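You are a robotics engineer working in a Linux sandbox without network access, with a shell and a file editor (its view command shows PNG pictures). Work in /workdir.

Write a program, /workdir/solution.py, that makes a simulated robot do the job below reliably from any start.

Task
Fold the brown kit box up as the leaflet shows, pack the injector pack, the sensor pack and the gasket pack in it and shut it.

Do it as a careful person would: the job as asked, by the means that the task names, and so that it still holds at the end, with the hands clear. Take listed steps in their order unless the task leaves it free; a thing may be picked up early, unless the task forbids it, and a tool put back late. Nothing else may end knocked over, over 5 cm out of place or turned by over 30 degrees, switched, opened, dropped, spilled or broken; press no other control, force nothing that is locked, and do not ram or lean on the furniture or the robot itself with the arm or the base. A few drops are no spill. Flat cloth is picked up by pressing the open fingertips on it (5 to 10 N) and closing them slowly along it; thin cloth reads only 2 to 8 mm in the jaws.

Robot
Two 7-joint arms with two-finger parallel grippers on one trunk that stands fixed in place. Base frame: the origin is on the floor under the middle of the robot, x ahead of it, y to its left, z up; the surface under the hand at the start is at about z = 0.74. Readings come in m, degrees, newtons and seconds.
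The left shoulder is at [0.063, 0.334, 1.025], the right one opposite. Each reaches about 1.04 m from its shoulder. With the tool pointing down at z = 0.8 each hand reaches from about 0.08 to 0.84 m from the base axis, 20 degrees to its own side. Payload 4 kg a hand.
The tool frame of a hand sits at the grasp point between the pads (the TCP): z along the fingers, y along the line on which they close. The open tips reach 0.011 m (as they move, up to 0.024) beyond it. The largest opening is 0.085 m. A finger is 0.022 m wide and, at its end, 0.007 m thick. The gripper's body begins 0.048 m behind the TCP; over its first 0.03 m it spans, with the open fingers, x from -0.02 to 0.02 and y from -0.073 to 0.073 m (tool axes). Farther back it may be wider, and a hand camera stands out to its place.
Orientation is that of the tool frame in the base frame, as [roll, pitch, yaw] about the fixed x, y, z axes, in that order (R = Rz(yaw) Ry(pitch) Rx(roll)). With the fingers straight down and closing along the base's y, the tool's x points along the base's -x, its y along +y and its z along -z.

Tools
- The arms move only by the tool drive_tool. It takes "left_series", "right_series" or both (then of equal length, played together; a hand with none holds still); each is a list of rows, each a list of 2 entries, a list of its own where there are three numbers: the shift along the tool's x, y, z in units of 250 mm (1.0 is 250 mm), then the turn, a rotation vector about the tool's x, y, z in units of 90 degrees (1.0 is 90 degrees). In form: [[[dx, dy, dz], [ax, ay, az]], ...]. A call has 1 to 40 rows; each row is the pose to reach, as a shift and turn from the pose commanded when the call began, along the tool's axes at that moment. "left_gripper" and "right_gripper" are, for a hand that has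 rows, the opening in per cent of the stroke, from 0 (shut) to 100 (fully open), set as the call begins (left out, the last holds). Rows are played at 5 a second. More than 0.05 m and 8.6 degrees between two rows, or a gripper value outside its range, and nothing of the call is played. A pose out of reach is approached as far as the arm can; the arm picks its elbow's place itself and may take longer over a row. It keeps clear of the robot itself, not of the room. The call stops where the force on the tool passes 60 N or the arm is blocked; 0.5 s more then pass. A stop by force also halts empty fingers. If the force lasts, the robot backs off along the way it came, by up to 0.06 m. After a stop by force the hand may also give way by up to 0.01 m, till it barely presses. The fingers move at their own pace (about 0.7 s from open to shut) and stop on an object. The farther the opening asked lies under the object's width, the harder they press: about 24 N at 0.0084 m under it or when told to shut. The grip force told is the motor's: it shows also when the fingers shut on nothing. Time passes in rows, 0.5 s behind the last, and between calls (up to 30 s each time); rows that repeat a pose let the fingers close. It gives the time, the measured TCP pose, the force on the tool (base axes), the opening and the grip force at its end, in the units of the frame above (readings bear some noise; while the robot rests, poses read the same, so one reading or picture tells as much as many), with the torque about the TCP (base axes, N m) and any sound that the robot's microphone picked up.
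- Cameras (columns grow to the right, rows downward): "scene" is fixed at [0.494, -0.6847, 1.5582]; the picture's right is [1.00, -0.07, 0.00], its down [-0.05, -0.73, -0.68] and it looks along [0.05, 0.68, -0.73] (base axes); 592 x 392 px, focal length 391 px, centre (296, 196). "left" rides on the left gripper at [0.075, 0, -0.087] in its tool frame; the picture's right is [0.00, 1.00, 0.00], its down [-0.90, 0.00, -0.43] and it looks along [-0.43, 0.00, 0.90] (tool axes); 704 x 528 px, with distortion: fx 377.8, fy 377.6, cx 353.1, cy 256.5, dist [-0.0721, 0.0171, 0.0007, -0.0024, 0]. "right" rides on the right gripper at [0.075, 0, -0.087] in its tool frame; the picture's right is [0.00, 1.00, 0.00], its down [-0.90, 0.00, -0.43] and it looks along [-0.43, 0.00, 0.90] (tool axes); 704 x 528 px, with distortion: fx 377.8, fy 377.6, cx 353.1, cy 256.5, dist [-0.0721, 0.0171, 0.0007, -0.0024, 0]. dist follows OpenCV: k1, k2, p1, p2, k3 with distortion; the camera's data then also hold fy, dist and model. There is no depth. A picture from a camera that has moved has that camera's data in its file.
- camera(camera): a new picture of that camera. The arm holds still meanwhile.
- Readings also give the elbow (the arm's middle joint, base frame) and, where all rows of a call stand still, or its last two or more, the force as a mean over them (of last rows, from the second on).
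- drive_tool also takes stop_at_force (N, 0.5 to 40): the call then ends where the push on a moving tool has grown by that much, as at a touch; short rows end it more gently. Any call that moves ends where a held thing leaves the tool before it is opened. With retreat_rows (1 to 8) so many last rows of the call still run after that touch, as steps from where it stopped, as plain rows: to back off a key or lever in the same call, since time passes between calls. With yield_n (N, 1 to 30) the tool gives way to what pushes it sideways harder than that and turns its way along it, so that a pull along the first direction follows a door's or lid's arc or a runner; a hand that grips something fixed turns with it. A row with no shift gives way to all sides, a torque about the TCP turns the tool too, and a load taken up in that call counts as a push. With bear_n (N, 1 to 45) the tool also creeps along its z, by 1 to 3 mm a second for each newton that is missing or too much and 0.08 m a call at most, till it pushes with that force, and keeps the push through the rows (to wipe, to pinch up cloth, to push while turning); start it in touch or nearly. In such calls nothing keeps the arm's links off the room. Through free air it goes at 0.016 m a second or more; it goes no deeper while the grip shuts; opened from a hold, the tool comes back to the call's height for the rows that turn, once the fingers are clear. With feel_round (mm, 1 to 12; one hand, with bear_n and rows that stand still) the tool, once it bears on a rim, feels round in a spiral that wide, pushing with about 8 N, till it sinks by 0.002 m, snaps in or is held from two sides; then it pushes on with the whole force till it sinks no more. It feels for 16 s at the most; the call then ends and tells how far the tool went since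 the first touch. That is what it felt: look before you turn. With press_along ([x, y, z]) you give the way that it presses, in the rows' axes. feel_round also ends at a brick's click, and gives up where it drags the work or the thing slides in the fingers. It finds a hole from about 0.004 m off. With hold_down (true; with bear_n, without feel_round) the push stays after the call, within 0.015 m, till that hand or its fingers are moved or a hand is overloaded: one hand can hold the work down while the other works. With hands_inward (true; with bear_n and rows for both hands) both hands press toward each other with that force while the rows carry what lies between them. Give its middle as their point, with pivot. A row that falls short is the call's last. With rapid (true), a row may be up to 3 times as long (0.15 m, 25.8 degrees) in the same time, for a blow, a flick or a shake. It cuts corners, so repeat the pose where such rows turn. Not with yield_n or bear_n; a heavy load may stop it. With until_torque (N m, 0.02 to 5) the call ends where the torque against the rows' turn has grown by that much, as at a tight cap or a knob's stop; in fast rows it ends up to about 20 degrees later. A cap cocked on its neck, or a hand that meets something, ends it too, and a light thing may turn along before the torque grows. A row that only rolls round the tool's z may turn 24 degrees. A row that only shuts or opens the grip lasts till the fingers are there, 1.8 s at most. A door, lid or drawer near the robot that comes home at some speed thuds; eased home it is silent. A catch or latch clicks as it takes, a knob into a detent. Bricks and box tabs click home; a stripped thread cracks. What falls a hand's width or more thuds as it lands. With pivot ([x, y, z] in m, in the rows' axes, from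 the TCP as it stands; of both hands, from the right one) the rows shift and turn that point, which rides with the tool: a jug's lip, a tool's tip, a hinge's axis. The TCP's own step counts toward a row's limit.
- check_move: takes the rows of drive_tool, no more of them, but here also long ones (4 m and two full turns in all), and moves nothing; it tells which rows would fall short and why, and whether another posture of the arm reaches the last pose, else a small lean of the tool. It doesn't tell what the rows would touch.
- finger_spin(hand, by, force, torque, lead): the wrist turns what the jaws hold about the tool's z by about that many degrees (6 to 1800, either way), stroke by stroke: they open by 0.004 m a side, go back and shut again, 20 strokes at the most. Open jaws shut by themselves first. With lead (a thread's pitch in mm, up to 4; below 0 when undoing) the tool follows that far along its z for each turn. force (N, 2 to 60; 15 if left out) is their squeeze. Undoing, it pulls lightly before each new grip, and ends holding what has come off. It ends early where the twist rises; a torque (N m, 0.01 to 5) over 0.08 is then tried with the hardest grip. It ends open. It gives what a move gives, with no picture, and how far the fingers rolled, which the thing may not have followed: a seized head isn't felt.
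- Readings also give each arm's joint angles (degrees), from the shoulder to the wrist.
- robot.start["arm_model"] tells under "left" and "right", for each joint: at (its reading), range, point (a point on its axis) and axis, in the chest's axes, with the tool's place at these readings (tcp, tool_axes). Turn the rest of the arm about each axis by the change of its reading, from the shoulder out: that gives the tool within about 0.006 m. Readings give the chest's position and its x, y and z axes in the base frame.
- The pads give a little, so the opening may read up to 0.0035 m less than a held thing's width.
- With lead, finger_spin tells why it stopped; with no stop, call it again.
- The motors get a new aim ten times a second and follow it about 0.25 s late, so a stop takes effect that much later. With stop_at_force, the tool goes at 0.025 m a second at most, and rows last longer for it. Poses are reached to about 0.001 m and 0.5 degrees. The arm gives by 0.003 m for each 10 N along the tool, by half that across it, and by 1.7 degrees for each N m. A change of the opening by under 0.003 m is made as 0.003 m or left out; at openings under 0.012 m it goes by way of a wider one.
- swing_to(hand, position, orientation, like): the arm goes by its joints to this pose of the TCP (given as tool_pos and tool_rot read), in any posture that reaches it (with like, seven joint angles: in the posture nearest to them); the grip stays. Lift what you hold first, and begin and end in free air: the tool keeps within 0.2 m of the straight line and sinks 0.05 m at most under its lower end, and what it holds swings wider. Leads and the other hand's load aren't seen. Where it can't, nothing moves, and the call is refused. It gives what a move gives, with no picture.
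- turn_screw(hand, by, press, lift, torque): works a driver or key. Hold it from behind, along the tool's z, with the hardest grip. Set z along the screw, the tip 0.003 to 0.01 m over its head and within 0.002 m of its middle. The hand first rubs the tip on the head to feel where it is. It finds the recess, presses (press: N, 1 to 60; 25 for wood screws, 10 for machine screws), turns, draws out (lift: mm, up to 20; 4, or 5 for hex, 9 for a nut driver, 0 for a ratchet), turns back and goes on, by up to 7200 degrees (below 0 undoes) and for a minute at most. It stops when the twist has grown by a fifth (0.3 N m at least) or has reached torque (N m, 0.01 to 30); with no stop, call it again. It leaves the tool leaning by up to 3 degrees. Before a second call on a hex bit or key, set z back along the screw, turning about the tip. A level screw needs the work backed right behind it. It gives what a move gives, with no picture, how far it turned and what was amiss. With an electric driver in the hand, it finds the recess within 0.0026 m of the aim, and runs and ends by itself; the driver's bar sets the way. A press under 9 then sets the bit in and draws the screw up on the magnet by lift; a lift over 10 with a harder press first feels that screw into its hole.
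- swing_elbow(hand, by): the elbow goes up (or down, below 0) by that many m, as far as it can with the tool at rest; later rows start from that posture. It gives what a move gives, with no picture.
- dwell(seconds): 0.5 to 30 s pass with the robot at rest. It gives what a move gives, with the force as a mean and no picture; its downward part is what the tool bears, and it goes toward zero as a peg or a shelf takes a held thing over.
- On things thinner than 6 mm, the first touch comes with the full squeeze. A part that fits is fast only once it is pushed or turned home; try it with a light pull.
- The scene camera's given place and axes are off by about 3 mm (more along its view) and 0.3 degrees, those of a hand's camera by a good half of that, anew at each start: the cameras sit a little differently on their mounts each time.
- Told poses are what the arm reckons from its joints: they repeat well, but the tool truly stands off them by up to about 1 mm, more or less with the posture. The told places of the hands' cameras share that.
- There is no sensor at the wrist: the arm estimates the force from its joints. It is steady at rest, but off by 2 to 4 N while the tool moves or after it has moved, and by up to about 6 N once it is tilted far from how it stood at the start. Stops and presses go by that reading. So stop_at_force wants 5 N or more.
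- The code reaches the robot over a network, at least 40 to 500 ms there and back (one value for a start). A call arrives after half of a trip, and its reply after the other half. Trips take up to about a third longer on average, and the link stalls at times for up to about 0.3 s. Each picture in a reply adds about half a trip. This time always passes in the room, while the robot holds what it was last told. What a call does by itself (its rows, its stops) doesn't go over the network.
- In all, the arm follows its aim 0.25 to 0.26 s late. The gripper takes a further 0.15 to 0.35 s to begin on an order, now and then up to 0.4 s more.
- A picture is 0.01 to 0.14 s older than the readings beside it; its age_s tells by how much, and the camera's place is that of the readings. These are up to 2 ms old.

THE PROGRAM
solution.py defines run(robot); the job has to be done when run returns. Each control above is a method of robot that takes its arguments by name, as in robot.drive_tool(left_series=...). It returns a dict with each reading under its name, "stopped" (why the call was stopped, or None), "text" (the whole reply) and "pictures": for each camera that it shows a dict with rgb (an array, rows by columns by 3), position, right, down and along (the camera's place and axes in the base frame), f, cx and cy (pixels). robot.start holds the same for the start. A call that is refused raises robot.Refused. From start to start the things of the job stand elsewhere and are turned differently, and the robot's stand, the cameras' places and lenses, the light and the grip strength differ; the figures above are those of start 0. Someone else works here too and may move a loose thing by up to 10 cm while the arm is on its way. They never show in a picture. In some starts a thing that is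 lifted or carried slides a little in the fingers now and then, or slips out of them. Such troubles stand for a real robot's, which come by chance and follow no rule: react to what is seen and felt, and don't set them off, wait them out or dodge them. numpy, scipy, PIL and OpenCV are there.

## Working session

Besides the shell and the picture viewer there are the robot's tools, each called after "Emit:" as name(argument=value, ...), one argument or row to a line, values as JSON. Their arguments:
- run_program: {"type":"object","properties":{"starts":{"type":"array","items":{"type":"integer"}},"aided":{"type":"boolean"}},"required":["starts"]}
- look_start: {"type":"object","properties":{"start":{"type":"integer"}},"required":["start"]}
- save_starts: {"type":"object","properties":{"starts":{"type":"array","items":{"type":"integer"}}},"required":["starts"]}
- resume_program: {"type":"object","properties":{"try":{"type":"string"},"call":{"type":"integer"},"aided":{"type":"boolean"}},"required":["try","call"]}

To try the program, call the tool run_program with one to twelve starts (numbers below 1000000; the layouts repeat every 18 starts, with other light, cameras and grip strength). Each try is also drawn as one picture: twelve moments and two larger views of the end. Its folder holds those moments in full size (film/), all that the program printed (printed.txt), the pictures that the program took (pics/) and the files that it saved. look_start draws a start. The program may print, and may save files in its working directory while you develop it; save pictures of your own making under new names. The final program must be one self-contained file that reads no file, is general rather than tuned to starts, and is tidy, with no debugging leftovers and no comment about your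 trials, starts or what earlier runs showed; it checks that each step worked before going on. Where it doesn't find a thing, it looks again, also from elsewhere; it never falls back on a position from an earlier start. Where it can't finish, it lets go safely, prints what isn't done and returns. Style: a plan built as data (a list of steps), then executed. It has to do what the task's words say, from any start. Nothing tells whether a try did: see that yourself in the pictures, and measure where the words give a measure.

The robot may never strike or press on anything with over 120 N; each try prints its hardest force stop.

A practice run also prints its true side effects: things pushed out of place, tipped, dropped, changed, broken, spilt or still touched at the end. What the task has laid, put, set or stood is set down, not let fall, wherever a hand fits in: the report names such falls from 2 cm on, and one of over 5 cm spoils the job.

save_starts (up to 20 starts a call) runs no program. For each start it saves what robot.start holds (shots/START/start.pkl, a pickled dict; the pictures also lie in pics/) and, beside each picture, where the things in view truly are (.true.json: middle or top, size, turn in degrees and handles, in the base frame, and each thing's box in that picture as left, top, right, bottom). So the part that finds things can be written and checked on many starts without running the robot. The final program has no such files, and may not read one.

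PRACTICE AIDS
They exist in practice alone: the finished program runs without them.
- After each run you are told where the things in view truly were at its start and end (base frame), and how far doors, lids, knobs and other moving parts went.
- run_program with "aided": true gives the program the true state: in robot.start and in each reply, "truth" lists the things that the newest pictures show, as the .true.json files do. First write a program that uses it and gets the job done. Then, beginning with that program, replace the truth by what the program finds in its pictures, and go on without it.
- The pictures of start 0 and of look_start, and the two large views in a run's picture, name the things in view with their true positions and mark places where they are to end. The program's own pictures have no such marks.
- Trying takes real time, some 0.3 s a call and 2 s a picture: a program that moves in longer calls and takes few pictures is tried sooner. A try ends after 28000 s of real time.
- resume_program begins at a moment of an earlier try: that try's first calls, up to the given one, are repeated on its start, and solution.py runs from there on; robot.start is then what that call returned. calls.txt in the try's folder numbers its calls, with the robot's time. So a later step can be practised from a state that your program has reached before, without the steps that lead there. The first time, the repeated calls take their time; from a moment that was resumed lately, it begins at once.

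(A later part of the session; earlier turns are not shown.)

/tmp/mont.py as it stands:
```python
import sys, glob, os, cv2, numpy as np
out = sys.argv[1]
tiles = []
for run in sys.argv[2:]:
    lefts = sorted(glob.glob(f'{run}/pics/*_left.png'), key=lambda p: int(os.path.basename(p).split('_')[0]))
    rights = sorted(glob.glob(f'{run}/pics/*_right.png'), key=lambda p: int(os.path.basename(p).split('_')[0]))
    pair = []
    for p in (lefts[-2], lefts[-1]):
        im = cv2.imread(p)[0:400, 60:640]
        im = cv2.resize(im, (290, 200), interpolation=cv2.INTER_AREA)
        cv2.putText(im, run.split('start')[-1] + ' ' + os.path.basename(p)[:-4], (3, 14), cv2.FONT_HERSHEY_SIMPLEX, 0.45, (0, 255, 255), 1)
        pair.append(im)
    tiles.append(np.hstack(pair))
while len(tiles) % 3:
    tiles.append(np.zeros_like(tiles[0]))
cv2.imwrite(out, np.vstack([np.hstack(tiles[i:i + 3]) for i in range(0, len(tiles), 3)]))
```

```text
truly, parts that move: brown kit box lid turns from 90 (shut) to 0 (open) degrees: 0 at the start, -2.1 to 92.1 on the way, 92.1 at the end; brown kit box back wall turns from 90 (shut) to 0 (open) degrees: -0 at the start, -0.5 to 90.5 on the way, 87.6 at the end; brown kit box lid flap turns from 90 (shut) to 0 (open) degrees: 0 at the start, 0 to 106.9 on the way, 87.6 at the end; brown kit box right lid wing turns from 90 (shut) to 0 (open) degrees: 0 at the start, 0 to 168.8 on the way, 96.1 at the end; brown kit box left lid wing turns from 90 (shut) to 0 (open) degrees: 0 at the start, 0 to 166.1 on the way, 94.7 at the end; brown kit box right back ear turns from 90 (shut) to 0 (open) degrees: 0 at the start, -60.5 to 152.8 on the way, 89.5 at the end; brown kit box left back ear turns from 90 (shut) to 0 (open) degrees: 0 at the start, -31.8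 to 152.2 on the way, 89.4 at the end; brown kit box inner wall turns from 90 (shut) to 0 (open) degrees: -0 at the start, -0 to 110.2 on the way, 91.4 at the end
The box is folded, packed and shut.

start 320: the program ran to its end; ended at 646 s after 292 calls; force stops 0; side effects: none; picture: runs/074_start320/film.png
truly, at the start (base frame, m): brown kit box middle [0.514, 0.023, 0.741], turned 163.0 degrees; injector pack middle [0.661, 0.278, 0.753], turned 102.0 degrees; brown kit box inside top [0.513, 0.022, 0.743], turned 163.0 degrees; sensor pack middle [0.422, 0.33, 0.753], turned -122.0 degrees; gasket pack middle [0.623, -0.529, 0.75], turned -31.0 degrees; brown kit box lid middle [0.447, -0.188, 0.741], turned to 0.0 degrees (shut 90.0, open 0.0); brown kit box left lid wing middle [0.558, -0.226, 0.741], turned to 0.0 degrees (shut 90.0, open 0.0); brown kit box lid flap middle [0.416, -0.287, 0.741], turned to 0.0 degrees (shut 90.0, open 0.0); brown kit box back wall middle [0.48, -0.085, 0.741], turned to -0.0 degrees (shut 90.0, open 0.0); brown kit box left back ear middle [0.602, -0.123, 0.741], turned to 0.0 degrees (shut 90.0, open 0.0); brown kit box right front ear middle [0.425, 0.169, 0.741], turned to -0.0 degrees (shut 90.0, open 0.0); brown kit box inner wall middle [0.565, 0.188, 0.741], turned to -0.0 degrees (shut 90.0, open 0.0); brown kit box wall top middle [0.557, 0.16, 0.741], turned to -0.0 degrees (shut 90.0, open 0.0); brown kit box right lid wing middle [0.334, -0.156, 0.741], turned to 0.0 degrees (shut 90.0, open 0.0); brown kit box front wall middle [0.548, 0.131, 0.741], turned to -0.0 degrees (shut 90.0, open 0.0); brown kit box right back ear middle [0.358, -0.046, 0.741], turned to 0.0 degrees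 (shut 90.0, open 0.0)
truly, at the end (base frame, m): brown kit box middle [0.483, 0.055, 0.741], turned 180.0 degrees; brown kit box wall top middle [0.483, 0.138, 0.795], turned to 86.4 degrees (shut 90.0, open 0.0); brown kit box back wall middle [0.483, -0.033, 0.768], turned to 87.9 degrees (shut 90.0, open 0.0); brown kit box left back ear middle [0.555, -0.029, 0.768], turned to 89.5 degrees (shut 90.0, open 0.0); brown kit box front wall middle [0.483, 0.141, 0.768], turned to 89.5 degrees (shut 90.0, open 0.0); brown kit box lid flap middle [0.483, 0.13, 0.77], turned to 86.7 degrees (shut 90.0, open 0.0); brown kit box inner wall middle [0.483, 0.134, 0.769], turned to 92.8 degrees (shut 90.0, open 0.0); brown kit box left front ear middle [0.555, 0.138, 0.768], turned to 89.6 degrees (shut 90.0, open 0.0); brown kit box lid middle [0.483, 0.048, 0.793], turned to 93.1 degrees (shut 90.0, open 0.0); brown kit box left lid wing middle [0.578, 0.051, 0.772], turned to 93.5 degrees (shut 90.0, open 0.0); brown kit box left side middle [0.585, 0.054, 0.768], turned to 89.4 degrees (shut 90.0, open 0.0); brown kit box right lid wing middle [0.387, 0.051, 0.773], turned to 94.6 degrees (shut 90.0, open 0.0); brown kit box right side middle [0.381, 0.055, 0.768], turned to 89.8 degrees (shut 90.0, open 0.0)
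truly, parts that move: brown kit box lid turns from 90 (shut) to 0 (open) degrees: 0 at the start, -2.1 to 93.1 on the way, 93.1 at the end; brown kit box left lid wing turns from 90 (shut) to 0 (open) degrees: 0 at the start, 0 to 163.8 on the way, 93.5 at the end; brown kit box lid flap turns from 90 (shut) to 0 (open) degrees: 0 at the start, 0 to 110.9 on the way, 86.7 at the end; brown kit box back wall turns from 90 (shut) to 0 (open) degrees: -0 at the start, -0.2 to 90.5 on the way, 87.9 at the end; brown kit box left back ear turns from 90 (shut) to 0 (open) degrees: 0 at the start, -29.3 to 152.2 on the way, 89.5 at the end; brown kit box right front ear turns from 90 (shut) to 0 (open) degrees: -0 at the start, -54.6 to 151 on the way, 89.6 at the end; brown kit box inner wall turns from 90 (shut) to 0 (open) degrees: -0 at the start, -0 to 108.4 on the way, 92.8 at the end; brown kit box wall top turns from 90 (shut) to 0 (open) degrees: -0 at the start, -0 to 98.5 on the way, 86.4 at the end
The box is folded, packed and shut.

start 322: the program ran to its end; ended at 687 s after 290 calls; force stops 0; side effects: none; picture: runs/074_start322/film.png
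truly, at the start (base frame, m): brown kit box middle [0.621, 0.118, 0.741], turned 161.0 degrees; injector pack middle [0.747, 0.383, 0.753], turned -87.0 degrees; brown kit box inside top [0.62, 0.116, 0.743], turned 161.0 degrees; sensor pack middle [0.535, 0.399, 0.753], turned -93.0 degrees; gasket pack middle [0.649, -0.419, 0.75], turned 96.0 degrees; brown kit box right front ear middle [0.538, 0.267, 0.741], turned to -0.0 degrees (shut 90.0, open 0.0); brown kit box inner wall middle [0.678, 0.281, 0.741], turned to -0.0 degrees (shut 90.0, open 0.0); brown kit box wall top middle [0.669, 0.253, 0.741], turned to -0.0 degrees (shut 90.0, open 0.0); brown kit box right lid wing middle [0.435, -0.055, 0.741], turned to 0.0 degrees (shut 90.0, open 0.0); brown kit box right side middle [0.5, 0.161, 0.741], turned to 0.0 degrees (shut 90.0, open 0.0); brown kit box front wall middle [0.659, 0.225, 0.741], turned to -0.0 degrees (shut 90.0, open 0.0); brown kit box right back ear middle [0.463, 0.055, 0.741], turned to 0.0 degrees (shut 90.0, open 0.0); brown kit box lid middle [0.547, -0.091, 0.741], turned to 0.0 degrees (shut 90.0, open 0.0); brown kit box lid flap middle [0.513, -0.188, 0.741], turned to 0.0 degrees (shut 90.0, open 0.0); brown kit box back wall middle [0.583, 0.011, 0.741], turned to -0.0 degrees (shut 90.0, open 0.0); brown kit box left front ear middle [0.779, 0.182, 0.741], turned to -0.0 degrees (shut 90.0, open 0.0)
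truly, at the end (base frame, m): brown kit box middle [0.533, 0.046, 0.741], turned -179.0 degrees; brown kit box wall top middle [0.532, 0.13, 0.795], turned to 87.0 degrees (shut 90.0, open 0.0); brown kit box back wall middle [0.534, -0.042, 0.768], turned to 87.7 degrees (shut 90.0, open 0.0); brown kit box left back ear middle [0.606, -0.037, 0.768], turned to 89.5 degrees (shut 90.0, open 0.0); brown kit box lid flap middle [0.532, 0.121, 0.771], turned to 86.9 degrees (shut 90.0, open 0.0); brown kit box front wall middle [0.532, 0.133, 0.768], turned to 89.5 degrees (shut 90.0, open 0.0); brown kit box inner wall middle [0.532, 0.126, 0.769], turned to 92.2 degrees (shut 90.0, open 0.0); brown kit box lid middle [0.533, 0.039, 0.794], turned to 92.9 degrees (shut 90.0, open 0.0); brown kit box left front ear middle [0.605, 0.13, 0.768], turned to 89.6 degrees (shut 90.0, open 0.0); brown kit box left lid wing middle [0.629, 0.043, 0.773], turned to 93.7 degrees (shut 90.0, open 0.0); brown kit box left side middle [0.635, 0.047, 0.768], turned to 89.5 degrees (shut 90.0, open 0.0); brown kit box right lid wing middle [0.438, 0.041, 0.773], turned to 96.1 degrees (shut 90.0, open 0.0); brown kit box right side middle [0.431, 0.045, 0.768], turned to 89.4 degrees (shut 90.0, open 0.0); kit box leaflet middle [0.899, -0.004, 0.873], turned -92.0 degrees
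truly, parts that move: brown kit box right front ear turns from 90 (shut) to 0 (open) degrees: -0 at the start, -28 to 152.5 on the way, 89.6 at the end; brown kit box inner wall turns from 90 (shut) to 0 (open) degrees: -0 at the start, -0 to 106.7 on the way, 92.2 at the end; brown kit box wall top turns from 90 (shut) to 0 (open) degrees: -0 at the start, -0 to 98.4 on the way, 87 at the end; brown kit box right lid wing turns from 90 (shut) to 0 (open) degrees: 0 at the start, 0 to 167.5 on the way, 96.1 at the end; brown kit box right side turns from 90 (shut) to 0 (open) degrees: 0 at the start, 0 to 146.9 on the way, 89.4 at the end; brown kit box front wall turns from 90 (shut) to 0 (open) degrees: -0 at the start, -0 to 90.6 on the way, 89.5 at the end; brown kit box right back ear turns from 90 (shut) to 0 (open) degrees: 0 at the start, -27.9 to 150.8 on the way, 89.5 at the end; brown kit box lid turns from 90 (shut) to 0 (open) degrees: 0 at the start, -2.1 to 92.9 on the way, 92.9 at the end
The box is folded, packed and shut.

start 323: the program ran to its end; ended at 634 s after 268 calls; force stops 0; side effects: none; picture: runs/074_start323/film.png
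truly, at the start (base frame, m): brown kit box middle [0.584, 0.077, 0.741], turned 174.0 degrees; injector pack middle [0.759, 0.408, 0.753], turned 119.0 degrees; brown kit box inside top [0.584, 0.076, 0.743], turned 174.0 degrees; sensor pack middle [0.477, 0.366, 0.753], turned 114.0 degrees; gasket pack middle [0.516, -0.369, 0.75], turned 131.0 degrees; brown kit box right lid wing middle [0.443, -0.133, 0.741], turned to 0.0 degrees (shut 90.0, open 0.0); brown kit box inner wall middle [0.603, 0.249, 0.741], turned to -0.0 degrees (shut 90.0, open 0.0); brown kit box right back ear middle [0.445, -0.021, 0.741], turned to 0.0 degrees (shut 90.0, open 0.0); brown kit box wall top middle [0.6, 0.22, 0.741], turned to -0.0 degrees (shut 90.0, open 0.0); brown kit box right front ear middle [0.469, 0.203, 0.741], turned to -0.0 degrees (shut 90.0, open 0.0); brown kit box lid middle [0.561, -0.143, 0.741], turned to 0.0 degrees (shut 90.0, open 0.0); brown kit box back wall middle [0.572, -0.035, 0.741], turned to -0.0 degrees (shut 90.0, open 0.0); brown kit box front wall middle [0.596, 0.19, 0.741], turned to -0.0 degrees (shut 90.0, open 0.0); brown kit box right side middle [0.457, 0.091, 0.741], turned to 0.0 degrees (shut 90.0, open 0.0); brown kit box lid flap middle [0.55, -0.245, 0.741], turned to 0.0 degrees (shut 90.0, open 0.0); brown kit box left lid wing middle [0.677, -0.159, 0.741], turned to 0.0 degrees (shut 90.0, open 0.0)
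truly, at the end (base frame, m): brown kit box middle [0.483, 0.061, 0.741], turned 180.0 degrees; brown kit box wall top middle [0.483, 0.145, 0.795], turned to 88.3 degrees (shut 90.0, open 0.0); brown kit box back wall middle [0.483, -0.027, 0.768], turned to 87.7 degrees (shut 90.0, open 0.0); brown kit box left back ear middle [0.555, -0.022, 0.768], turned to 89.5 degrees (shut 90.0, open 0.0); brown kit box front wall middle [0.483, 0.148, 0.768], turned to 89.5 degrees (shut 90.0, open 0.0); brown kit box lid flap middle [0.483, 0.136, 0.769], turned to 86.5 degrees (shut 90.0, open 0.0); brown kit box inner wall middle [0.483, 0.141, 0.769], turned to 91.0 degrees (shut 90.0, open 0.0); brown kit box lid middle [0.483, 0.054, 0.793], turned to 93.3 degrees (shut 90.0, open 0.0); brown kit box left front ear middle [0.556, 0.144, 0.768], turned to 89.6 degrees (shut 90.0, open 0.0); brown kit box left lid wing middle [0.579, 0.057, 0.772], turned to 94.5 degrees (shut 90.0, open 0.0); brown kit box left side middle [0.585, 0.061, 0.768], turned to 89.6 degrees (shut 90.0, open 0.0); brown kit box right lid wing middle [0.389, 0.057, 0.773], turned to 98.0 degrees (shut 90.0, open 0.0); brown kit box right side middle [0.382, 0.061, 0.768], turned to 89.9 degrees (shut 90.0, open 0.0); kit box leaflet middle [0.886, 0.104, 0.873], turned -109.0 degrees
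truly, parts that move: brown kit box right lid wing turns from 90 (shut) to 0 (open) degrees: 0 at the start, 0 to 171.4 on the way, 98 at the end; brown kit box inner wall turns from 90 (shut) to 0 (open) degrees: -0 at the start, -0 to 105.1 on the way, 91 at the end; brown kit box right back ear turns from 90 (shut) to 0 (open) degrees: 0 at the start, -58.4 to 149.8 on the way, 89.5 at the end; brown kit box wall top turns from 90 (shut) to 0 (open) degrees: -0 at the start, -0 to 98.3 on the way, 88.3 at the end; brown kit box right front ear turns from 90 (shut) to 0 (open) degrees: -0 at the start, -58.4 to 152 on the way, 89.6 at the end; brown kit box lid turns from 90 (shut) to 0 (open) degrees: 0 at the start, -2 to 93.3 on the way, 93.3 at the end; brown kit box back wall turns from 90 (shut) to 0 (open) degrees: -0 at the start, -0.1 to 90.5 on the way, 87.7 at the end; brown kit box front wall turns from 90 (shut) to 0 (open) degrees: -0 at the start, -0 to 90.6 on the way, 89.5 at the end
The box is folded, packed and shut.

start 48211: the program ran to its end; ended at 615 s after 266 calls; force stops 0; side effects: none; picture: runs/074_start48211/film.png
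truly, at the start (base frame, m): brown kit box middle [0.652, 0.139, 0.741], turned 155.0 degrees; injector pack middle [0.673, 0.398, 0.753], turned 2.0 degrees; brown kit box inside top [0.651, 0.138, 0.743], turned 155.0 degrees; sensor pack middle [0.688, 0.514, 0.753], turned 125.0 degrees; gasket pack middle [0.678, -0.451, 0.75], turned -79.0 degrees; brown kit box right lid wing middle [0.451, -0.015, 0.741], turned to 0.0 degrees (shut 90.0, open 0.0); brown kit box right front ear middle [0.583, 0.295, 0.741], turned to -0.0 degrees (shut 90.0, open 0.0); brown kit box lid flap middle [0.515, -0.156, 0.741], turned to 0.0 degrees (shut 90.0, open 0.0); brown kit box right back ear middle [0.488, 0.091, 0.741], turned to 0.0 degrees (shut 90.0, open 0.0); brown kit box lid middle [0.559, -0.062, 0.741], turned to 0.0 degrees (shut 90.0, open 0.0); brown kit box right side middle [0.535, 0.193, 0.741], turned to 0.0 degrees (shut 90.0, open 0.0); brown kit box back wall middle [0.604, 0.036, 0.741], turned to -0.0 degrees (shut 90.0, open 0.0); brown kit box wall top middle [0.712, 0.269, 0.741], turned to -0.0 degrees (shut 90.0, open 0.0); brown kit box front wall middle [0.699, 0.242, 0.741], turned to -0.0 degrees (shut 90.0, open 0.0); brown kit box inner wall middle [0.724, 0.296, 0.741], turned to -0.0 degrees (shut 90.0, open 0.0); brown kit box left lid wing middle [0.664, -0.114, 0.741], turned to 0.0 degrees (shut 90.0, open 0.0)
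truly, at the end (base frame, m): brown kit box middle [0.583, 0.032, 0.741], turned -179.0 degrees; brown kit box wall top middle [0.581, 0.116, 0.795], turned to 86.0 degrees (shut 90.0, open 0.0); brown kit box back wall middle [0.584, -0.055, 0.768], turned to 87.7 degrees (shut 90.0, open 0.0); brown kit box lid flap middle [0.581, 0.107, 0.771], turned to 86.9 degrees (shut 90.0, open 0.0); brown kit box left back ear middle [0.657, -0.05, 0.768], turned to 89.5 degrees (shut 90.0, open 0.0); brown kit box front wall middle [0.581, 0.119, 0.768], turned to 89.5 degrees (shut 90.0, open 0.0); brown kit box inner wall middle [0.581, 0.112, 0.769], turned to 93.2 degrees (shut 90.0, open 0.0); brown kit box lid middle [0.583, 0.025, 0.794], turned to 92.9 degrees (shut 90.0, open 0.0); brown kit box left front ear middle [0.654, 0.117, 0.768], turned to 89.6 degrees (shut 90.0, open 0.0); brown kit box left lid wing middle [0.678, 0.03, 0.773], turned to 94.2 degrees (shut 90.0, open 0.0); brown kit box left side middle [0.684, 0.034, 0.768], turned to 89.4 degrees (shut 90.0, open 0.0); brown kit box right lid wing middle [0.488, 0.027, 0.773], turned to 95.4 degrees (shut 90.0, open 0.0); brown kit box right side middle [0.481, 0.03, 0.768], turned to 89.4 degrees (shut 90.0, open 0.0); kit box leaflet middle [0.96, 0.171, 0.873], turned -73.0 degrees
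truly, parts that move: brown kit box right lid wing turns from 90 (shut) to 0 (open) degrees: 0 at the start, 0 to 166.9 on the way, 95.4 at the end; brown kit box right front ear turns from 90 (shut) to 0 (open) degrees: -0 at the start, -27.9 to 151.4 on the way, 89.6 at the end; brown kit box lid flap turns from 90 (shut) to 0 (open) degrees: 0 at the start, 0 to 108.3 on the way, 86.9 at the end; brown kit box right back ear turns from 90 (shut) to 0 (open) degrees: 0 at the start, -27.9 to 151.4 on the way, 89.5 at the end; brown kit box lid turns from 90 (shut) to 0 (open) degrees: 0 at the start, -2.2 to 92.9 on the way, 92.9 at the end; brown kit box right side turns from 90 (shut) to 0 (open) degrees: 0 at the start, 0 to 146.3 on the way, 89.4 at the end; brown kit box back wall turns from 90 (shut) to 0 (open) degrees: -0 at the start, -0.6 to 90.5 on the way, 87.7 at the end; brown kit box wall top turns from 90 (shut) to 0 (open) degrees: -0 at the start, -0 to 98.5 on the way, 86 at the end
The box is folded, packed and shut.

start 130577: the program ran to its end; ended at 855 s after 434 calls; force stops 0; side effects: none; picture: runs/074_start130577/film.png
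truly, at the start (base frame, m): brown kit box middle [0.507, 0.19, 0.741], turned 157.0 degrees; injector pack middle [0.786, 0.464, 0.753], turned 29.0 degrees; brown kit box inside top [0.507, 0.188, 0.743], turned 157.0 degrees; sensor pack middle [0.483, 0.517, 0.753], turned 86.0 degrees; gasket pack middle [0.55, -0.204, 0.75], turned -3.0 degrees; brown kit box right front ear middle [0.432, 0.343, 0.741], turned to -0.0 degrees (shut 90.0, open 0.0); brown kit box inner wall middle [0.574, 0.349, 0.741], turned to -0.0 degrees (shut 90.0, open 0.0); brown kit box wall top middle [0.562, 0.322, 0.741], turned to -0.0 degrees (shut 90.0, open 0.0); brown kit box front wall middle [0.551, 0.294, 0.741], turned to -0.0 degrees (shut 90.0, open 0.0); brown kit box lid middle [0.422, -0.015, 0.741], turned to -0.0 degrees (shut 90.0, open 0.0); brown kit box right lid wing middle [0.312, 0.028, 0.741], turned to 0.0 degrees (shut 90.0, open 0.0); brown kit box lid flap middle [0.382, -0.11, 0.741], turned to 0.0 degrees (shut 90.0, open 0.0); brown kit box right side middle [0.389, 0.239, 0.741], turned to 0.0 degrees (shut 90.0, open 0.0); brown kit box back wall middle [0.464, 0.085, 0.741], turned to -0.0 degrees (shut 90.0, open 0.0); brown kit box right back ear middle [0.346, 0.135, 0.741], turned to 0.0 degrees (shut 90.0, open 0.0); brown kit box left lid wing middle [0.53, -0.063, 0.741], turned to 0.0 degrees (shut 90.0, open 0.0)
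truly, at the end (base frame, m): brown kit box middle [0.483, 0.062, 0.741], turned -180.0 degrees; brown kit box wall top middle [0.482, 0.146, 0.795], turned to 87.5 degrees (shut 90.0, open 0.0); brown kit box back wall middle [0.483, -0.025, 0.768], turned to 87.6 degrees (shut 90.0, open 0.0); brown kit box lid flap middle [0.482, 0.138, 0.771], turned to 87.0 degrees (shut 90.0, open 0.0); brown kit box left back ear middle [0.556, -0.021, 0.768], turned to 89.5 degrees (shut 90.0, open 0.0); brown kit box front wall middle [0.482, 0.149, 0.768], turned to 89.5 degrees (shut 90.0, open 0.0); brown kit box inner wall middle [0.482, 0.142, 0.769], turned to 91.8 degrees (shut 90.0, open 0.0); brown kit box lid middle [0.483, 0.055, 0.794], turned to 92.7 degrees (shut 90.0, open 0.0); brown kit box left front ear middle [0.555, 0.146, 0.768], turned to 89.6 degrees (shut 90.0, open 0.0); brown kit box left lid wing middle [0.578, 0.059, 0.773], turned to 94.1 degrees (shut 90.0, open 0.0); brown kit box left side middle [0.585, 0.063, 0.768], turned to 89.3 degrees (shut 90.0, open 0.0); brown kit box right lid wing middle [0.388, 0.058, 0.773], turned to 96.1 degrees (shut 90.0, open 0.0); brown kit box right side middle [0.381, 0.062, 0.768], turned to 89.8 degrees (shut 90.0, open 0.0); kit box leaflet middle [0.843, -0.028, 0.873], turned -88.0 degrees
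truly, parts that move: brown kit box right front ear turns from 90 (shut) to 0 (open) degrees: -0 at the start, -57.9 to 151.4 on the way, 89.6 at the end; brown kit box inner wall turns from 90 (shut) to 0 (open) degrees: -0 at the start, -0 to 106.7 on the way, 91.8 at the end; brown kit box wall top turns from 90 (shut) to 0 (open) degrees: -0 at the start, -0 to 98.3 on the way, 87.5 at the end; brown kit box front wall turns from 90 (shut) to 0 (open) degrees: -0 at the start, -0 to 90.6 on the way, 89.5 at the end; brown kit box lid turns from 90 (shut) to 0 (open) degrees: -0 at the start, -2 to 92.7 on the way, 92.7 at the end; brown kit box right lid wing turns from 90 (shut) to 0 (open) degrees: 0 at the start, 0 to 168.6 on the way, 96.1 at the end; brown kit box lid flap turns from 90 (shut) to 0 (open) degrees: 0 at the start, 0 to 108.7 on the way, 87 at the end; brown kit box right side turns from 90 (shut) to 0 (open) degrees: 0 at the start, 0 to 154.6 on the way, 89.8 at the end
pack the injector pack: stopped in row 22 (left hand): the held thing left the tool; the commanded pose is now the measured one
pack the injector pack: stopped in row 23 (left hand): the held thing left the tool; the commanded pose is now the measured one
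pack the gasket pack: stopped in row 16 (right hand): the held thing left the tool; the commanded pose is now the measured one
pack the gasket pack: stopped in row 27 (right hand): the held thing left the tool; the commanded pose is now the measured one
The box is folded, packed and shut.

start 271828: the program ran to its end; ended at 746 s after 279 calls; force stops 0; side effects: none; picture: runs/074_start271828/film.png
truly, at the start (base frame, m): brown kit box middle [0.569, 0.06, 0.741], turned -177.0 degrees; injector pack middle [0.703, 0.377, 0.753], turned 29.0 degrees; brown kit box inside top [0.569, 0.058, 0.743], turned -177.0 degrees; sensor pack middle [0.554, 0.41, 0.753], turned -2.0 degrees; gasket pack middle [0.678, -0.412, 0.75], turned -141.0 degrees; brown kit box lid middle [0.579, -0.161, 0.741], turned to 0.0 degrees (shut 90.0, open 0.0); brown kit box right lid wing middle [0.462, -0.17, 0.741], turned to 0.0 degrees (shut 90.0, open 0.0); brown kit box back wall middle [0.574, -0.053, 0.741], turned to -0.0 degrees (shut 90.0, open 0.0); brown kit box right back ear middle [0.446, -0.059, 0.741], turned to 0.0 degrees (shut 90.0, open 0.0); brown kit box lid flap middle [0.585, -0.265, 0.741], turned to 0.0 degrees (shut 90.0, open 0.0); brown kit box left lid wing middle [0.697, -0.159, 0.741], turned to 0.0 degrees (shut 90.0, open 0.0); brown kit box left back ear middle [0.702, -0.046, 0.741], turned to 0.0 degrees (shut 90.0, open 0.0); brown kit box right side middle [0.441, 0.054, 0.741], turned to 0.0 degrees (shut 90.0, open 0.0); brown kit box inner wall middle [0.56, 0.232, 0.741], turned to -0.0 degrees (shut 90.0, open 0.0); brown kit box left side middle [0.697, 0.066, 0.741], turned to 0.0 degrees (shut 90.0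, open 0.0); brown kit box wall top middle [0.562, 0.203, 0.741], turned to -0.0 degrees (shut 90.0, open 0.0)
truly, at the end (base frame, m): brown kit box middle [0.482, 0.064, 0.741], turned 180.0 degrees; brown kit box wall top middle [0.482, 0.148, 0.795], turned to 86.6 degrees (shut 90.0, open 0.0); brown kit box back wall middle [0.482, -0.024, 0.768], turned to 87.7 degrees (shut 90.0, open 0.0); brown kit box lid flap middle [0.482, 0.139, 0.77], turned to 86.7 degrees (shut 90.0, open 0.0); brown kit box front wall middle [0.482, 0.151, 0.768], turned to 89.5 degrees (shut 90.0, open 0.0); brown kit box inner wall middle [0.482, 0.144, 0.769], turned to 92.6 degrees (shut 90.0, open 0.0); brown kit box left back ear middle [0.555, -0.02, 0.768], turned to 89.5 degrees (shut 90.0, open 0.0); brown kit box lid middle [0.482, 0.057, 0.793], turned to 93.1 degrees (shut 90.0, open 0.0); brown kit box left front ear middle [0.555, 0.147, 0.768], turned to 89.6 degrees (shut 90.0, open 0.0); brown kit box left lid wing middle [0.577, 0.06, 0.773], turned to 95.7 degrees (shut 90.0, open 0.0); brown kit box left side middle [0.584, 0.064, 0.768], turned to 89.7 degrees (shut 90.0, open 0.0); brown kit box right lid wing middle [0.388, 0.06, 0.773], turned to 97.6 degrees (shut 90.0, open 0.0); brown kit box right side middle [0.381, 0.064, 0.768], turned to 89.8 degrees (shut 90.0, open 0.0)
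truly, parts that move: brown kit box lid turns from 90 (shut) to 0 (open) degrees: 0 at the start, -2 to 93.1 on the way, 93.1 at the end; brown kit box right lid wing turns from 90 (shut) to 0 (open) degrees: 0 at the start, 0 to 169.4 on the way, 97.6 at the end; brown kit box back wall turns from 90 (shut) to 0 (open) degrees: -0 at the start, -0.1 to 90.5 on the way, 87.7 at the end; brown kit box right back ear turns from 90 (shut) to 0 (open) degrees: 0 at the start, -56.8 to 150.7 on the way, 89.5 at the end; brown kit box lid flap turns from 90 (shut) to 0 (open) degrees: 0 at the start, 0 to 108.1 on the way, 86.7 at the end; brown kit box left lid wing turns from 90 (shut) to 0 (open) degrees: 0 at the start, 0 to 165.6 on the way, 95.7 at the end; brown kit box left back ear turns from 90 (shut) to 0 (open) degrees: 0 at the start, -47.8 to 152.5 on the way, 89.5 at the end; brown kit box right side turns from 90 (shut) to 0 (open) degrees: 0 at the start, 0 to 154.3 on the way, 89.8 at the end
The box is folded, packed and shut.

start 577215: the program ran to its end; ended at 653 s after 271 calls; force stops 0; side effects: none; picture: runs/074_start577215/film.png
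truly, at the start (base frame, m): brown kit box middle [0.568, 0.148, 0.741], turned 172.0 degrees; injector pack middle [0.761, 0.376, 0.753], turned 131.0 degrees; brown kit box inside top [0.568, 0.146, 0.743], turned 172.0 degrees; sensor pack middle [0.475, 0.437, 0.753], turned 146.0 degrees; gasket pack middle [0.579, -0.333, 0.75], turned -49.0 degrees; brown kit box right lid wing middle [0.42, -0.058, 0.741], turned to 0.0 degrees (shut 90.0, open 0.0); brown kit box lid middle [0.537, -0.071, 0.741], turned to 0.0 degrees (shut 90.0, open 0.0); brown kit box lid flap middle [0.522, -0.174, 0.741], turned to 0.0 degrees (shut 90.0, open 0.0); brown kit box right front ear middle [0.457, 0.277, 0.741], turned to -0.0 degrees (shut 90.0, open 0.0); brown kit box right back ear middle [0.425, 0.054, 0.741], turned to 0.0 degrees (shut 90.0, open 0.0); brown kit box back wall middle [0.552, 0.036, 0.741], turned to -0.0 degrees (shut 90.0, open 0.0); brown kit box wall top middle [0.588, 0.29, 0.741], turned to -0.0 degrees (shut 90.0, open 0.0); brown kit box right side middle [0.441, 0.166, 0.741], turned to 0.0 degrees (shut 90.0, open 0.0); brown kit box front wall middle [0.584, 0.26, 0.741], turned to -0.0 degrees (shut 90.0, open 0.0); brown kit box inner wall middle [0.592, 0.319, 0.741], turned to -0.0 degrees (shut 90.0, open 0.0); brown kit box left lid wing middle [0.653, -0.091, 0.741], turned to 0.0 degrees (shut 90.0, open 0.0)
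truly, at the end (base frame, m): brown kit box middle [0.533, 0.047, 0.741], turned -179.0 degrees; brown kit box wall top middle [0.532, 0.13, 0.795], turned to 87.8 degrees (shut 90.0, open 0.0); brown kit box back wall middle [0.534, -0.041, 0.768], turned to 87.7 degrees (shut 90.0, open 0.0); brown kit box left back ear middle [0.606, -0.036, 0.768], turned to 89.5 degrees (shut 90.0, open 0.0); brown kit box lid flap middle [0.532, 0.122, 0.77], turned to 86.6 degrees (shut 90.0, open 0.0); brown kit box front wall middle [0.532, 0.134, 0.768], turned to 89.5 degrees (shut 90.0, open 0.0); brown kit box inner wall middle [0.532, 0.127, 0.769], turned to 91.4 degrees (shut 90.0, open 0.0); brown kit box lid middle [0.533, 0.04, 0.793], turned to 93.1 degrees (shut 90.0, open 0.0); brown kit box left front ear middle [0.604, 0.131, 0.768], turned to 89.6 degrees (shut 90.0, open 0.0); brown kit box left lid wing middle [0.628, 0.044, 0.773], turned to 94.4 degrees (shut 90.0, open 0.0); brown kit box left side middle [0.635, 0.048, 0.768], turned to 89.8 degrees (shut 90.0, open 0.0); brown kit box right lid wing middle [0.438, 0.042, 0.773], turned to 95.6 degrees (shut 90.0, open 0.0); brown kit box right side middle [0.431, 0.045, 0.768], turned to 89.7 degrees (shut 90.0, open 0.0); kit box leaflet middle [0.887, -0.057, 0.873], turned -96.0 degrees
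truly, parts that move: brown kit box right lid wing turns from 90 (shut) to 0 (open) degrees: 0 at the start, 0 to 167.5 on the way, 95.6 at the end; brown kit box lid turns from 90 (shut) to 0 (open) degrees: 0 at the start, -2.1 to 93.1 on the way, 93.1 at the end; brown kit box lid flap turns from 90 (shut) to 0 (open) degrees: 0 at the start, 0 to 108.5 on the way, 86.6 at the end; brown kit box right front ear turns from 90 (shut) to 0 (open) degrees: -0 at the start, -47.4 to 152.6 on the way, 89.6 at the end; brown kit box right back ear turns from 90 (shut) to 0 (open) degrees: 0 at the start, -47.3 to 150.8 on the way, 89.5 at the end; brown kit box back wall turns from 90 (shut) to 0 (open) degrees: -0 at the start, -0 to 90.5 on the way, 87.7 at the end; brown kit box wall top turns from 90 (shut) to 0 (open) degrees: -0 at the start, -0 to 98.5 on the way, 87.8 at the end; brown kit box right side turns from 90 (shut) to 0 (open) degrees: 0 at the start, 0 to 151.7 on the way, 89.7 at the end
The box is folded, packed and shut.

start 693147: the program ran to its end; ended at 664 s after 280 calls; force stops 0; side effects: none; picture: runs/074_start693147/film.png
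truly, at the start (base frame, m): brown kit box middle [0.572, 0.078, 0.741], turned 178.0 degrees; injector pack middle [0.804, 0.256, 0.753], turned 174.0 degrees; brown kit box inside top [0.572, 0.077, 0.743], turned 178.0 degrees; sensor pack middle [0.506, 0.35, 0.753], turned 143.0 degrees; gasket pack middle [0.504, -0.47, 0.75], turned 150.0 degrees; brown kit box lid middle [0.565, -0.143, 0.741], turned to 0.0 degrees (shut 90.0, open 0.0); brown kit box right lid wing middle [0.447, -0.142, 0.741], turned to 0.0 degrees (shut 90.0, open 0.0); brown kit box lid flap middle [0.562, -0.246, 0.741], turned to 0.0 degrees (shut 90.0, open 0.0); brown kit box back wall middle [0.568, -0.035, 0.741], turned to -0.0 degrees (shut 90.0, open 0.0); brown kit box right back ear middle [0.441, -0.03, 0.741], turned to 0.0 degrees (shut 90.0, open 0.0); brown kit box left lid wing middle [0.682, -0.15, 0.741], turned to 0.0 degrees (shut 90.0, open 0.0); brown kit box left back ear middle [0.696, -0.038, 0.741], turned to 0.0 degrees (shut 90.0, open 0.0); brown kit box right front ear middle [0.448, 0.195, 0.741], turned to -0.0 degrees (shut 90.0, open 0.0); brown kit box inner wall middle [0.578, 0.251, 0.741], turned to -0.0 degrees (shut 90.0, open 0.0); brown kit box wall top middle [0.577, 0.221, 0.741], turned to -0.0 degrees (shut 90.0, open 0.0); brown kit box front wall middle [0.576, 0.192, 0.741], turned to -0.0 degrees (shut 90.0, open 0.0)
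truly, at the end (base frame, m): brown kit box middle [0.532, 0.048, 0.741], turned 180.0 degrees; brown kit box wall top middle [0.533, 0.132, 0.795], turned to 86.4 degrees (shut 90.0, open 0.0); brown kit box back wall middle [0.532, -0.04, 0.768], turned to 87.7 degrees (shut 90.0, open 0.0); brown kit box left back ear middle [0.604, -0.036, 0.768], turned to 89.5 degrees (shut 90.0, open 0.0); brown kit box lid flap middle [0.533, 0.123, 0.77], turned to 86.8 degrees (shut 90.0, open 0.0); brown kit box front wall middle [0.533, 0.135, 0.768], turned to 89.5 degrees (shut 90.0, open 0.0); brown kit box inner wall middle [0.533, 0.128, 0.769], turned to 92.8 degrees (shut 90.0, open 0.0); brown kit box lid middle [0.532, 0.041, 0.793], turned to 93.0 degrees (shut 90.0, open 0.0); brown kit box left front ear middle [0.605, 0.131, 0.768], turned to 89.6 degrees (shut 90.0, open 0.0); brown kit box left lid wing middle [0.628, 0.044, 0.773], turned to 94.3 degrees (shut 90.0, open 0.0); brown kit box left side middle [0.634, 0.047, 0.768], turned to 89.8 degrees (shut 90.0, open 0.0); brown kit box right lid wing middle [0.438, 0.045, 0.773], turned to 96.3 degrees (shut 90.0, open 0.0); brown kit box right side middle [0.431, 0.049, 0.768], turned to 89.5 degrees (shut 90.0, open 0.0); kit box leaflet middle [0.941, -0.068, 0.873], turned -81.0 degrees
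truly, parts that move: brown kit box lid turns from 90 (shut) to 0 (open) degrees: 0 at the start, -1.9 to 93 on the way, 93 at the end; brown kit box right lid wing turns from 90 (shut) to 0 (open) degrees: 0 at the start, 0 to 168.4 on the way, 96.3 at the end; brown kit box lid flap turns from 90 (shut) to 0 (open) degrees: 0 at the start, 0 to 107.8 on the way, 86.8 at the end; brown kit box back wall turns from 90 (shut) to 0 (open) degrees: -0 at the start, -0.3 to 90.5 on the way, 87.7 at the end; brown kit box right back ear turns from 90 (shut) to 0 (open) degrees: 0 at the start, -35.7 to 152 on the way, 89.5 at the end; brown kit box left lid wing turns from 90 (shut) to 0 (open) degrees: 0 at the start, 0 to 164.6 on the way, 94.3 at the end; brown kit box left back ear turns from 90 (shut) to 0 (open) degrees: 0 at the start, -43.3 to 151.6 on the way, 89.5 at the end; brown kit box right front ear turns from 90 (shut) to 0 (open) degrees: -0 at the start, -35.7 to 151.3 on the way, 89.6 at the end
The box is folded, packed and shut.

start 914159: the program ran to its end; ended at 674 s after 286 calls; force stops 0; side effects: none; picture: runs/074_start914159/film.png
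truly, at the start (base frame, m): brown kit box middle [0.519, 0.151, 0.741], turned -173.0 degrees; injector pack middle [0.556, 0.439, 0.753], turned 79.0 degrees; brown kit box inside top [0.519, 0.15, 0.743], turned -173.0 degrees; sensor pack middle [0.426, 0.406, 0.753], turned 67.0 degrees; gasket pack middle [0.546, -0.255, 0.75], turned 21.0 degrees; brown kit box right back ear middle [0.406, 0.023, 0.741], turned to 0.0 degrees (shut 90.0, open 0.0); brown kit box right lid wing middle [0.431, -0.087, 0.741], turned to 0.0 degrees (shut 90.0, open 0.0); brown kit box right side middle [0.392, 0.135, 0.741], turned to 0.0 degrees (shut 90.0, open 0.0); brown kit box lid middle [0.547, -0.068, 0.741], turned to 0.0 degrees (shut 90.0, open 0.0); brown kit box back wall middle [0.533, 0.039, 0.741], turned to -0.0 degrees (shut 90.0, open 0.0); brown kit box lid flap middle [0.56, -0.171, 0.741], turned to 0.0 degrees (shut 90.0, open 0.0); brown kit box inner wall middle [0.497, 0.322, 0.741], turned to -0.0 degrees (shut 90.0, open 0.0); brown kit box wall top middle [0.501, 0.293, 0.741], turned to -0.0 degrees (shut 90.0, open 0.0); brown kit box right front ear middle [0.378, 0.247, 0.741], turned to -0.0 degrees (shut 90.0, open 0.0); brown kit box left lid wing middle [0.664, -0.057, 0.741], turned to 0.0 degrees (shut 90.0, open 0.0); brown kit box front wall middle [0.505, 0.264, 0.741], turned to -0.0 degrees (shut 90.0, open 0.0)
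truly, at the end (base frame, m): brown kit box middle [0.482, 0.064, 0.741], turned 179.0 degrees; brown kit box wall top middle [0.483, 0.148, 0.795], turned to 87.4 degrees (shut 90.0, open 0.0); brown kit box back wall middle [0.481, -0.024, 0.768], turned to 87.7 degrees (shut 90.0, open 0.0); brown kit box left back ear middle [0.553, -0.02, 0.768], turned to 89.5 degrees (shut 90.0, open 0.0); brown kit box lid flap middle [0.483, 0.139, 0.77], turned to 86.7 degrees (shut 90.0, open 0.0); brown kit box front wall middle [0.483, 0.151, 0.768], turned to 89.5 degrees (shut 90.0, open 0.0); brown kit box inner wall middle [0.483, 0.144, 0.769], turned to 91.8 degrees (shut 90.0, open 0.0); brown kit box lid middle [0.482, 0.057, 0.793], turned to 93.1 degrees (shut 90.0, open 0.0); brown kit box left front ear middle [0.555, 0.147, 0.768], turned to 89.6 degrees (shut 90.0, open 0.0); brown kit box left lid wing middle [0.577, 0.059, 0.773], turned to 95.2 degrees (shut 90.0, open 0.0); brown kit box left side middle [0.584, 0.063, 0.768], turned to 89.8 degrees (shut 90.0, open 0.0); brown kit box right lid wing middle [0.388, 0.061, 0.773], turned to 97.1 degrees (shut 90.0, open 0.0); brown kit box right side middle [0.381, 0.065, 0.768], turned to 89.7 degrees (shut 90.0, open 0.0); kit box leaflet middle [0.867, 0.091, 0.873], turned -89.0 degrees
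truly, parts that move: brown kit box right back ear turns from 90 (shut) to 0 (open) degrees: 0 at the start, -44.5 to 150.2 on the way, 89.5 at the end; brown kit box right lid wing turns from 90 (shut) to 0 (open) degrees: 0 at the start, 0 to 168.9 on the way, 97.1 at the end; brown kit box right side turns from 90 (shut) to 0 (open) degrees: 0 at the start, 0 to 150.9 on the way, 89.7 at the end; brown kit box lid turns from 90 (shut) to 0 (open) degrees: 0 at the start, -2.1 to 93.1 on the way, 93.1 at the end; brown kit box back wall turns from 90 (shut) to 0 (open) degrees: -0 at the start, -0.2 to 90.5 on the way, 87.7 at the end; brown kit box lid flap turns from 90 (shut) to 0 (open) degrees: 0 at the start, 0 to 111.9 on the way, 86.7 at the end; brown kit box inner wall turns from 90 (shut) to 0 (open) degrees: -0 at the start, -0 to 108.1 on the way, 91.8 at the end; brown kit box wall top turns from 90 (shut) to 0 (open) degrees: -0 at the start, -0 to 98.2 on the way, 87.4 at the end
The box is folded, packed and shut.
```

```bash
cd /workdir && python3 /tmp/mont.py /tmp/mont_074.png runs/074_start* && cmp solution.py runs/074_start317/solution.py && cmp solution.py runs/072_start303/solution.py && echo same && cp solution.py keep/final_074.py
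for r in runs/072_* runs/073_* runs/074_*; do echo "$r lines=$(wc -l < $r/printed.txt) thud=$(grep -ci thud $r/calls.txt) left=$(grep -c 'held thing' $r/printed.txt)"; done
grep -nE "open\(|pickle|truth|import os|imwrite|np\.load|np\.save" solution.py; python3 -m pyflakes solution.py 2>/dev/null; head -5 runs/074_start130577/calls.txt | cut -c1-200
```

```text
same
runs/072_start303 lines=2 thud=0 left=1
runs/072_start313 lines=1 thud=0 left=0
runs/072_start321 lines=1 thud=0 left=0
runs/073_start306 lines=1 thud=0 left=0
runs/073_start307 lines=1 thud=0 left=0
runs/073_start308 lines=1 thud=0 left=0
runs/073_start309 lines=1 thud=0 left=0
runs/073_start310 lines=1 thud=0 left=0
runs/073_start311 lines=1 thud=0 left=0
runs/073_start312 lines=1 thud=0 left=0
runs/073_start314 lines=1 thud=0 left=0
runs/073_start315 lines=1 thud=0 left=0
runs/073_start316 lines=1 thud=0 left=0
runs/074_start130577 lines=5 thud=0 left=4
runs/074_start271828 lines=1 thud=0 left=0
runs/074_start317 lines=1 thud=0 left=0
runs/074_start318 lines=1 thud=0 left=0
runs/074_start319 lines=1 thud=0 left=0
runs/074_start320 lines=1 thud=0 left=0
runs/074_start322 lines=1 thud=0 left=0
runs/074_start323 lines=1 thud=0 left=0
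runs/074_start48211 lines=1 thud=0 left=0
runs/074_start577215 lines=1 thud=0 left=0
runs/074_start693147 lines=1 thud=0 left=0
runs/074_start914159 lines=1 thud=0 left=0
1 1.4 s drive_tool
2 2.4 s drive_tool
3 10.8 s swing_to
4 18.8 s swing_to
5 20.3 s drive_tool
```

View /tmp/mont_074.png

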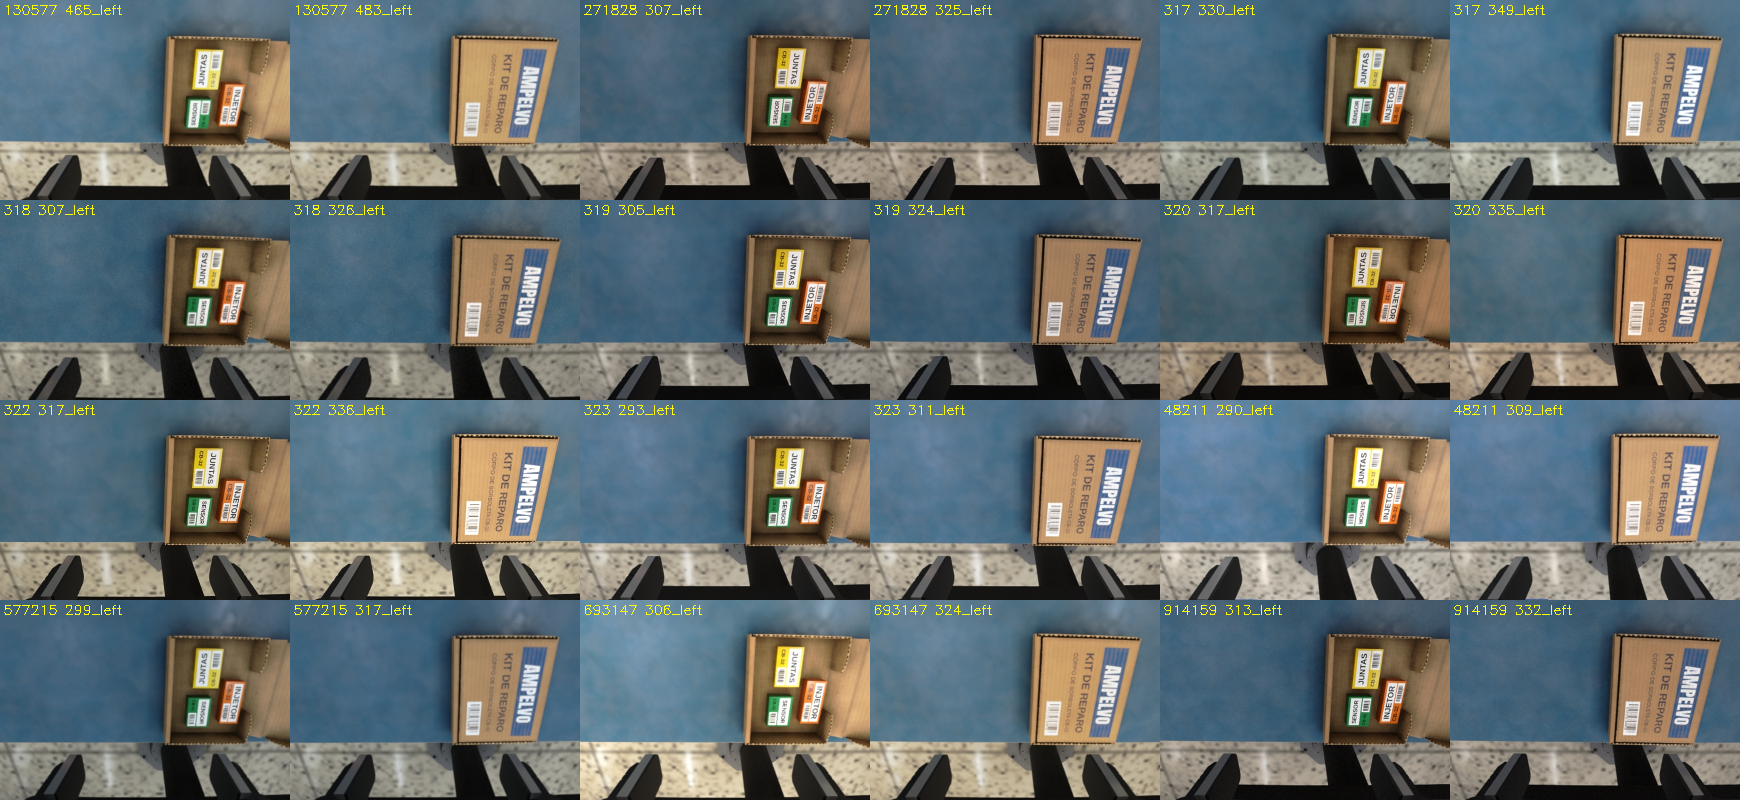

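View /workdir/runs/074_start130577/film.png

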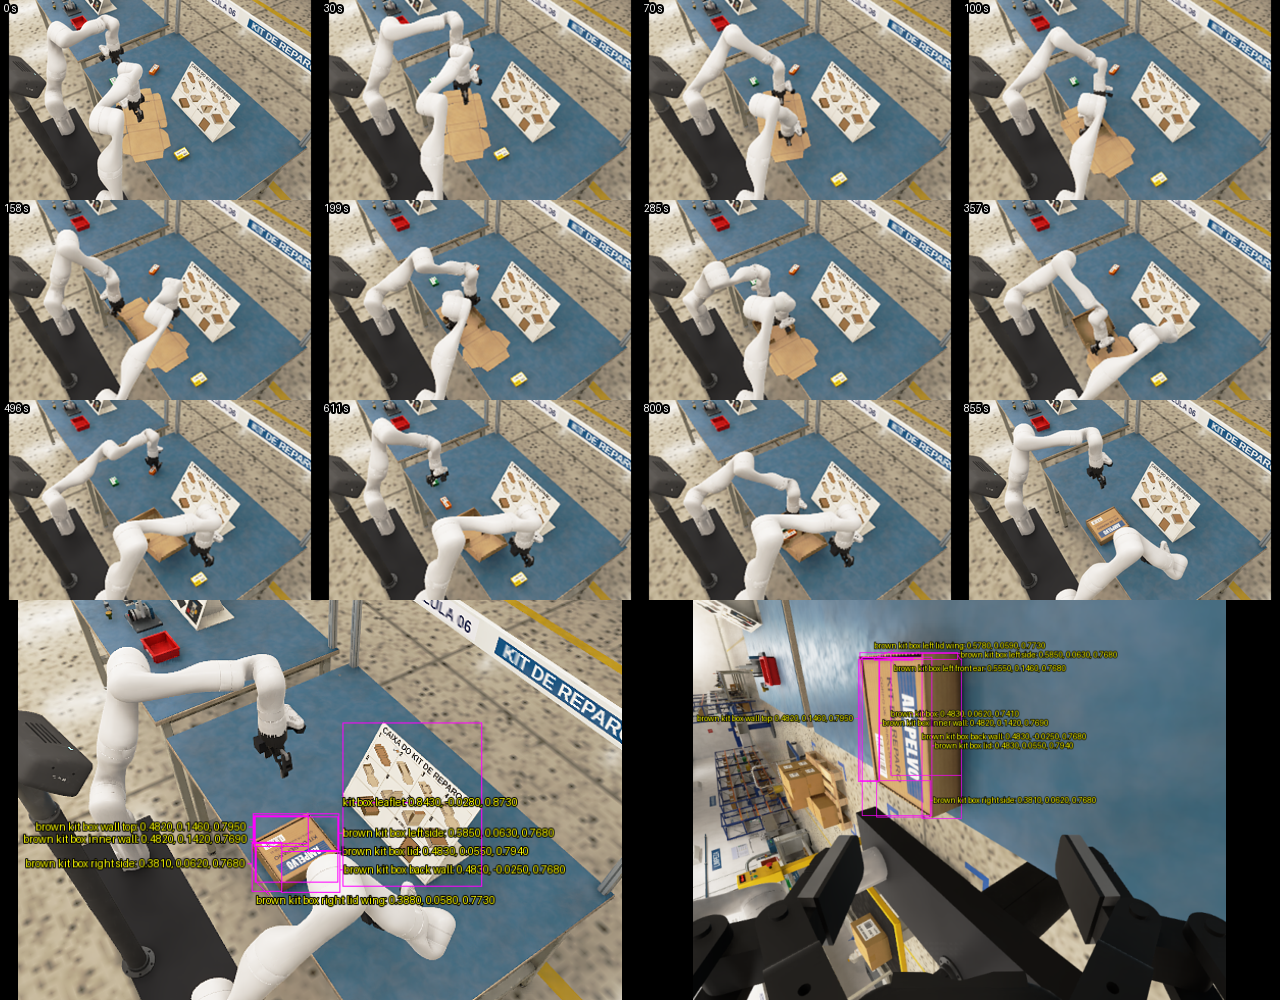

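```bash
cd /workdir && for r in runs/0[5-7]*; do if [ -f $r/solution.py ] && ! grep -q "truth" $r/solution.py; then echo "$r: $(tail -1 $r/printed.txt | cut -c1-90)"; fi; done | grep -v "^runs/07[234]"
```

```text
runs/062_start108: The box is folded, packed and shut.
runs/062_start109: The box is folded, packed and shut.
runs/062_start110: The box is folded, packed and shut.
runs/062_start111: The box is folded, packed and shut.
runs/062_start112: Stopped (pack the sensor pack). Not done: pack the sensor pack; pack the gasket pack; shut
runs/062_start113: The box is folded, packed and shut.
runs/062_start114: The box is folded, packed and shut.
runs/062_start115: Stopped (pack the gasket pack). Not done: pack the gasket pack; shut the lid
runs/062_start116: The box is folded, packed and shut.
runs/063_start112: The box is folded, packed and shut.
runs/063_start115: The box is folded, packed and shut.
runs/064_start117: The box is folded, packed and shut.
runs/064_start118: Stopped (pack the gasket pack). Not done: pack the gasket pack; shut the lid
runs/064_start119: The box is folded, packed and shut.
runs/064_start120: The box is folded, packed and shut.
runs/064_start121: The box is folded, packed and shut.
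runs/064_start122: The box is folded, packed and shut.
runs/064_start123: The box is folded, packed and shut.
runs/064_start124: The box is folded, packed and shut.
runs/064_start125: The box is folded, packed and shut.
runs/064_start130: The box is folded, packed and shut.
runs/071_start118: The box is folded, packed and shut.
runs/071_start300: The box is folded, packed and shut.
runs/071_start301: The box is folded, packed and shut.
runs/071_start302: The box is folded, packed and shut.
runs/071_start303: Stopped (turn two ears in). Not done: turn two ears in; turn the other ears in; fold the f
runs/071_start304: The box is folded, packed and shut.
runs/071_start305: The box is folded, packed and shut.
```

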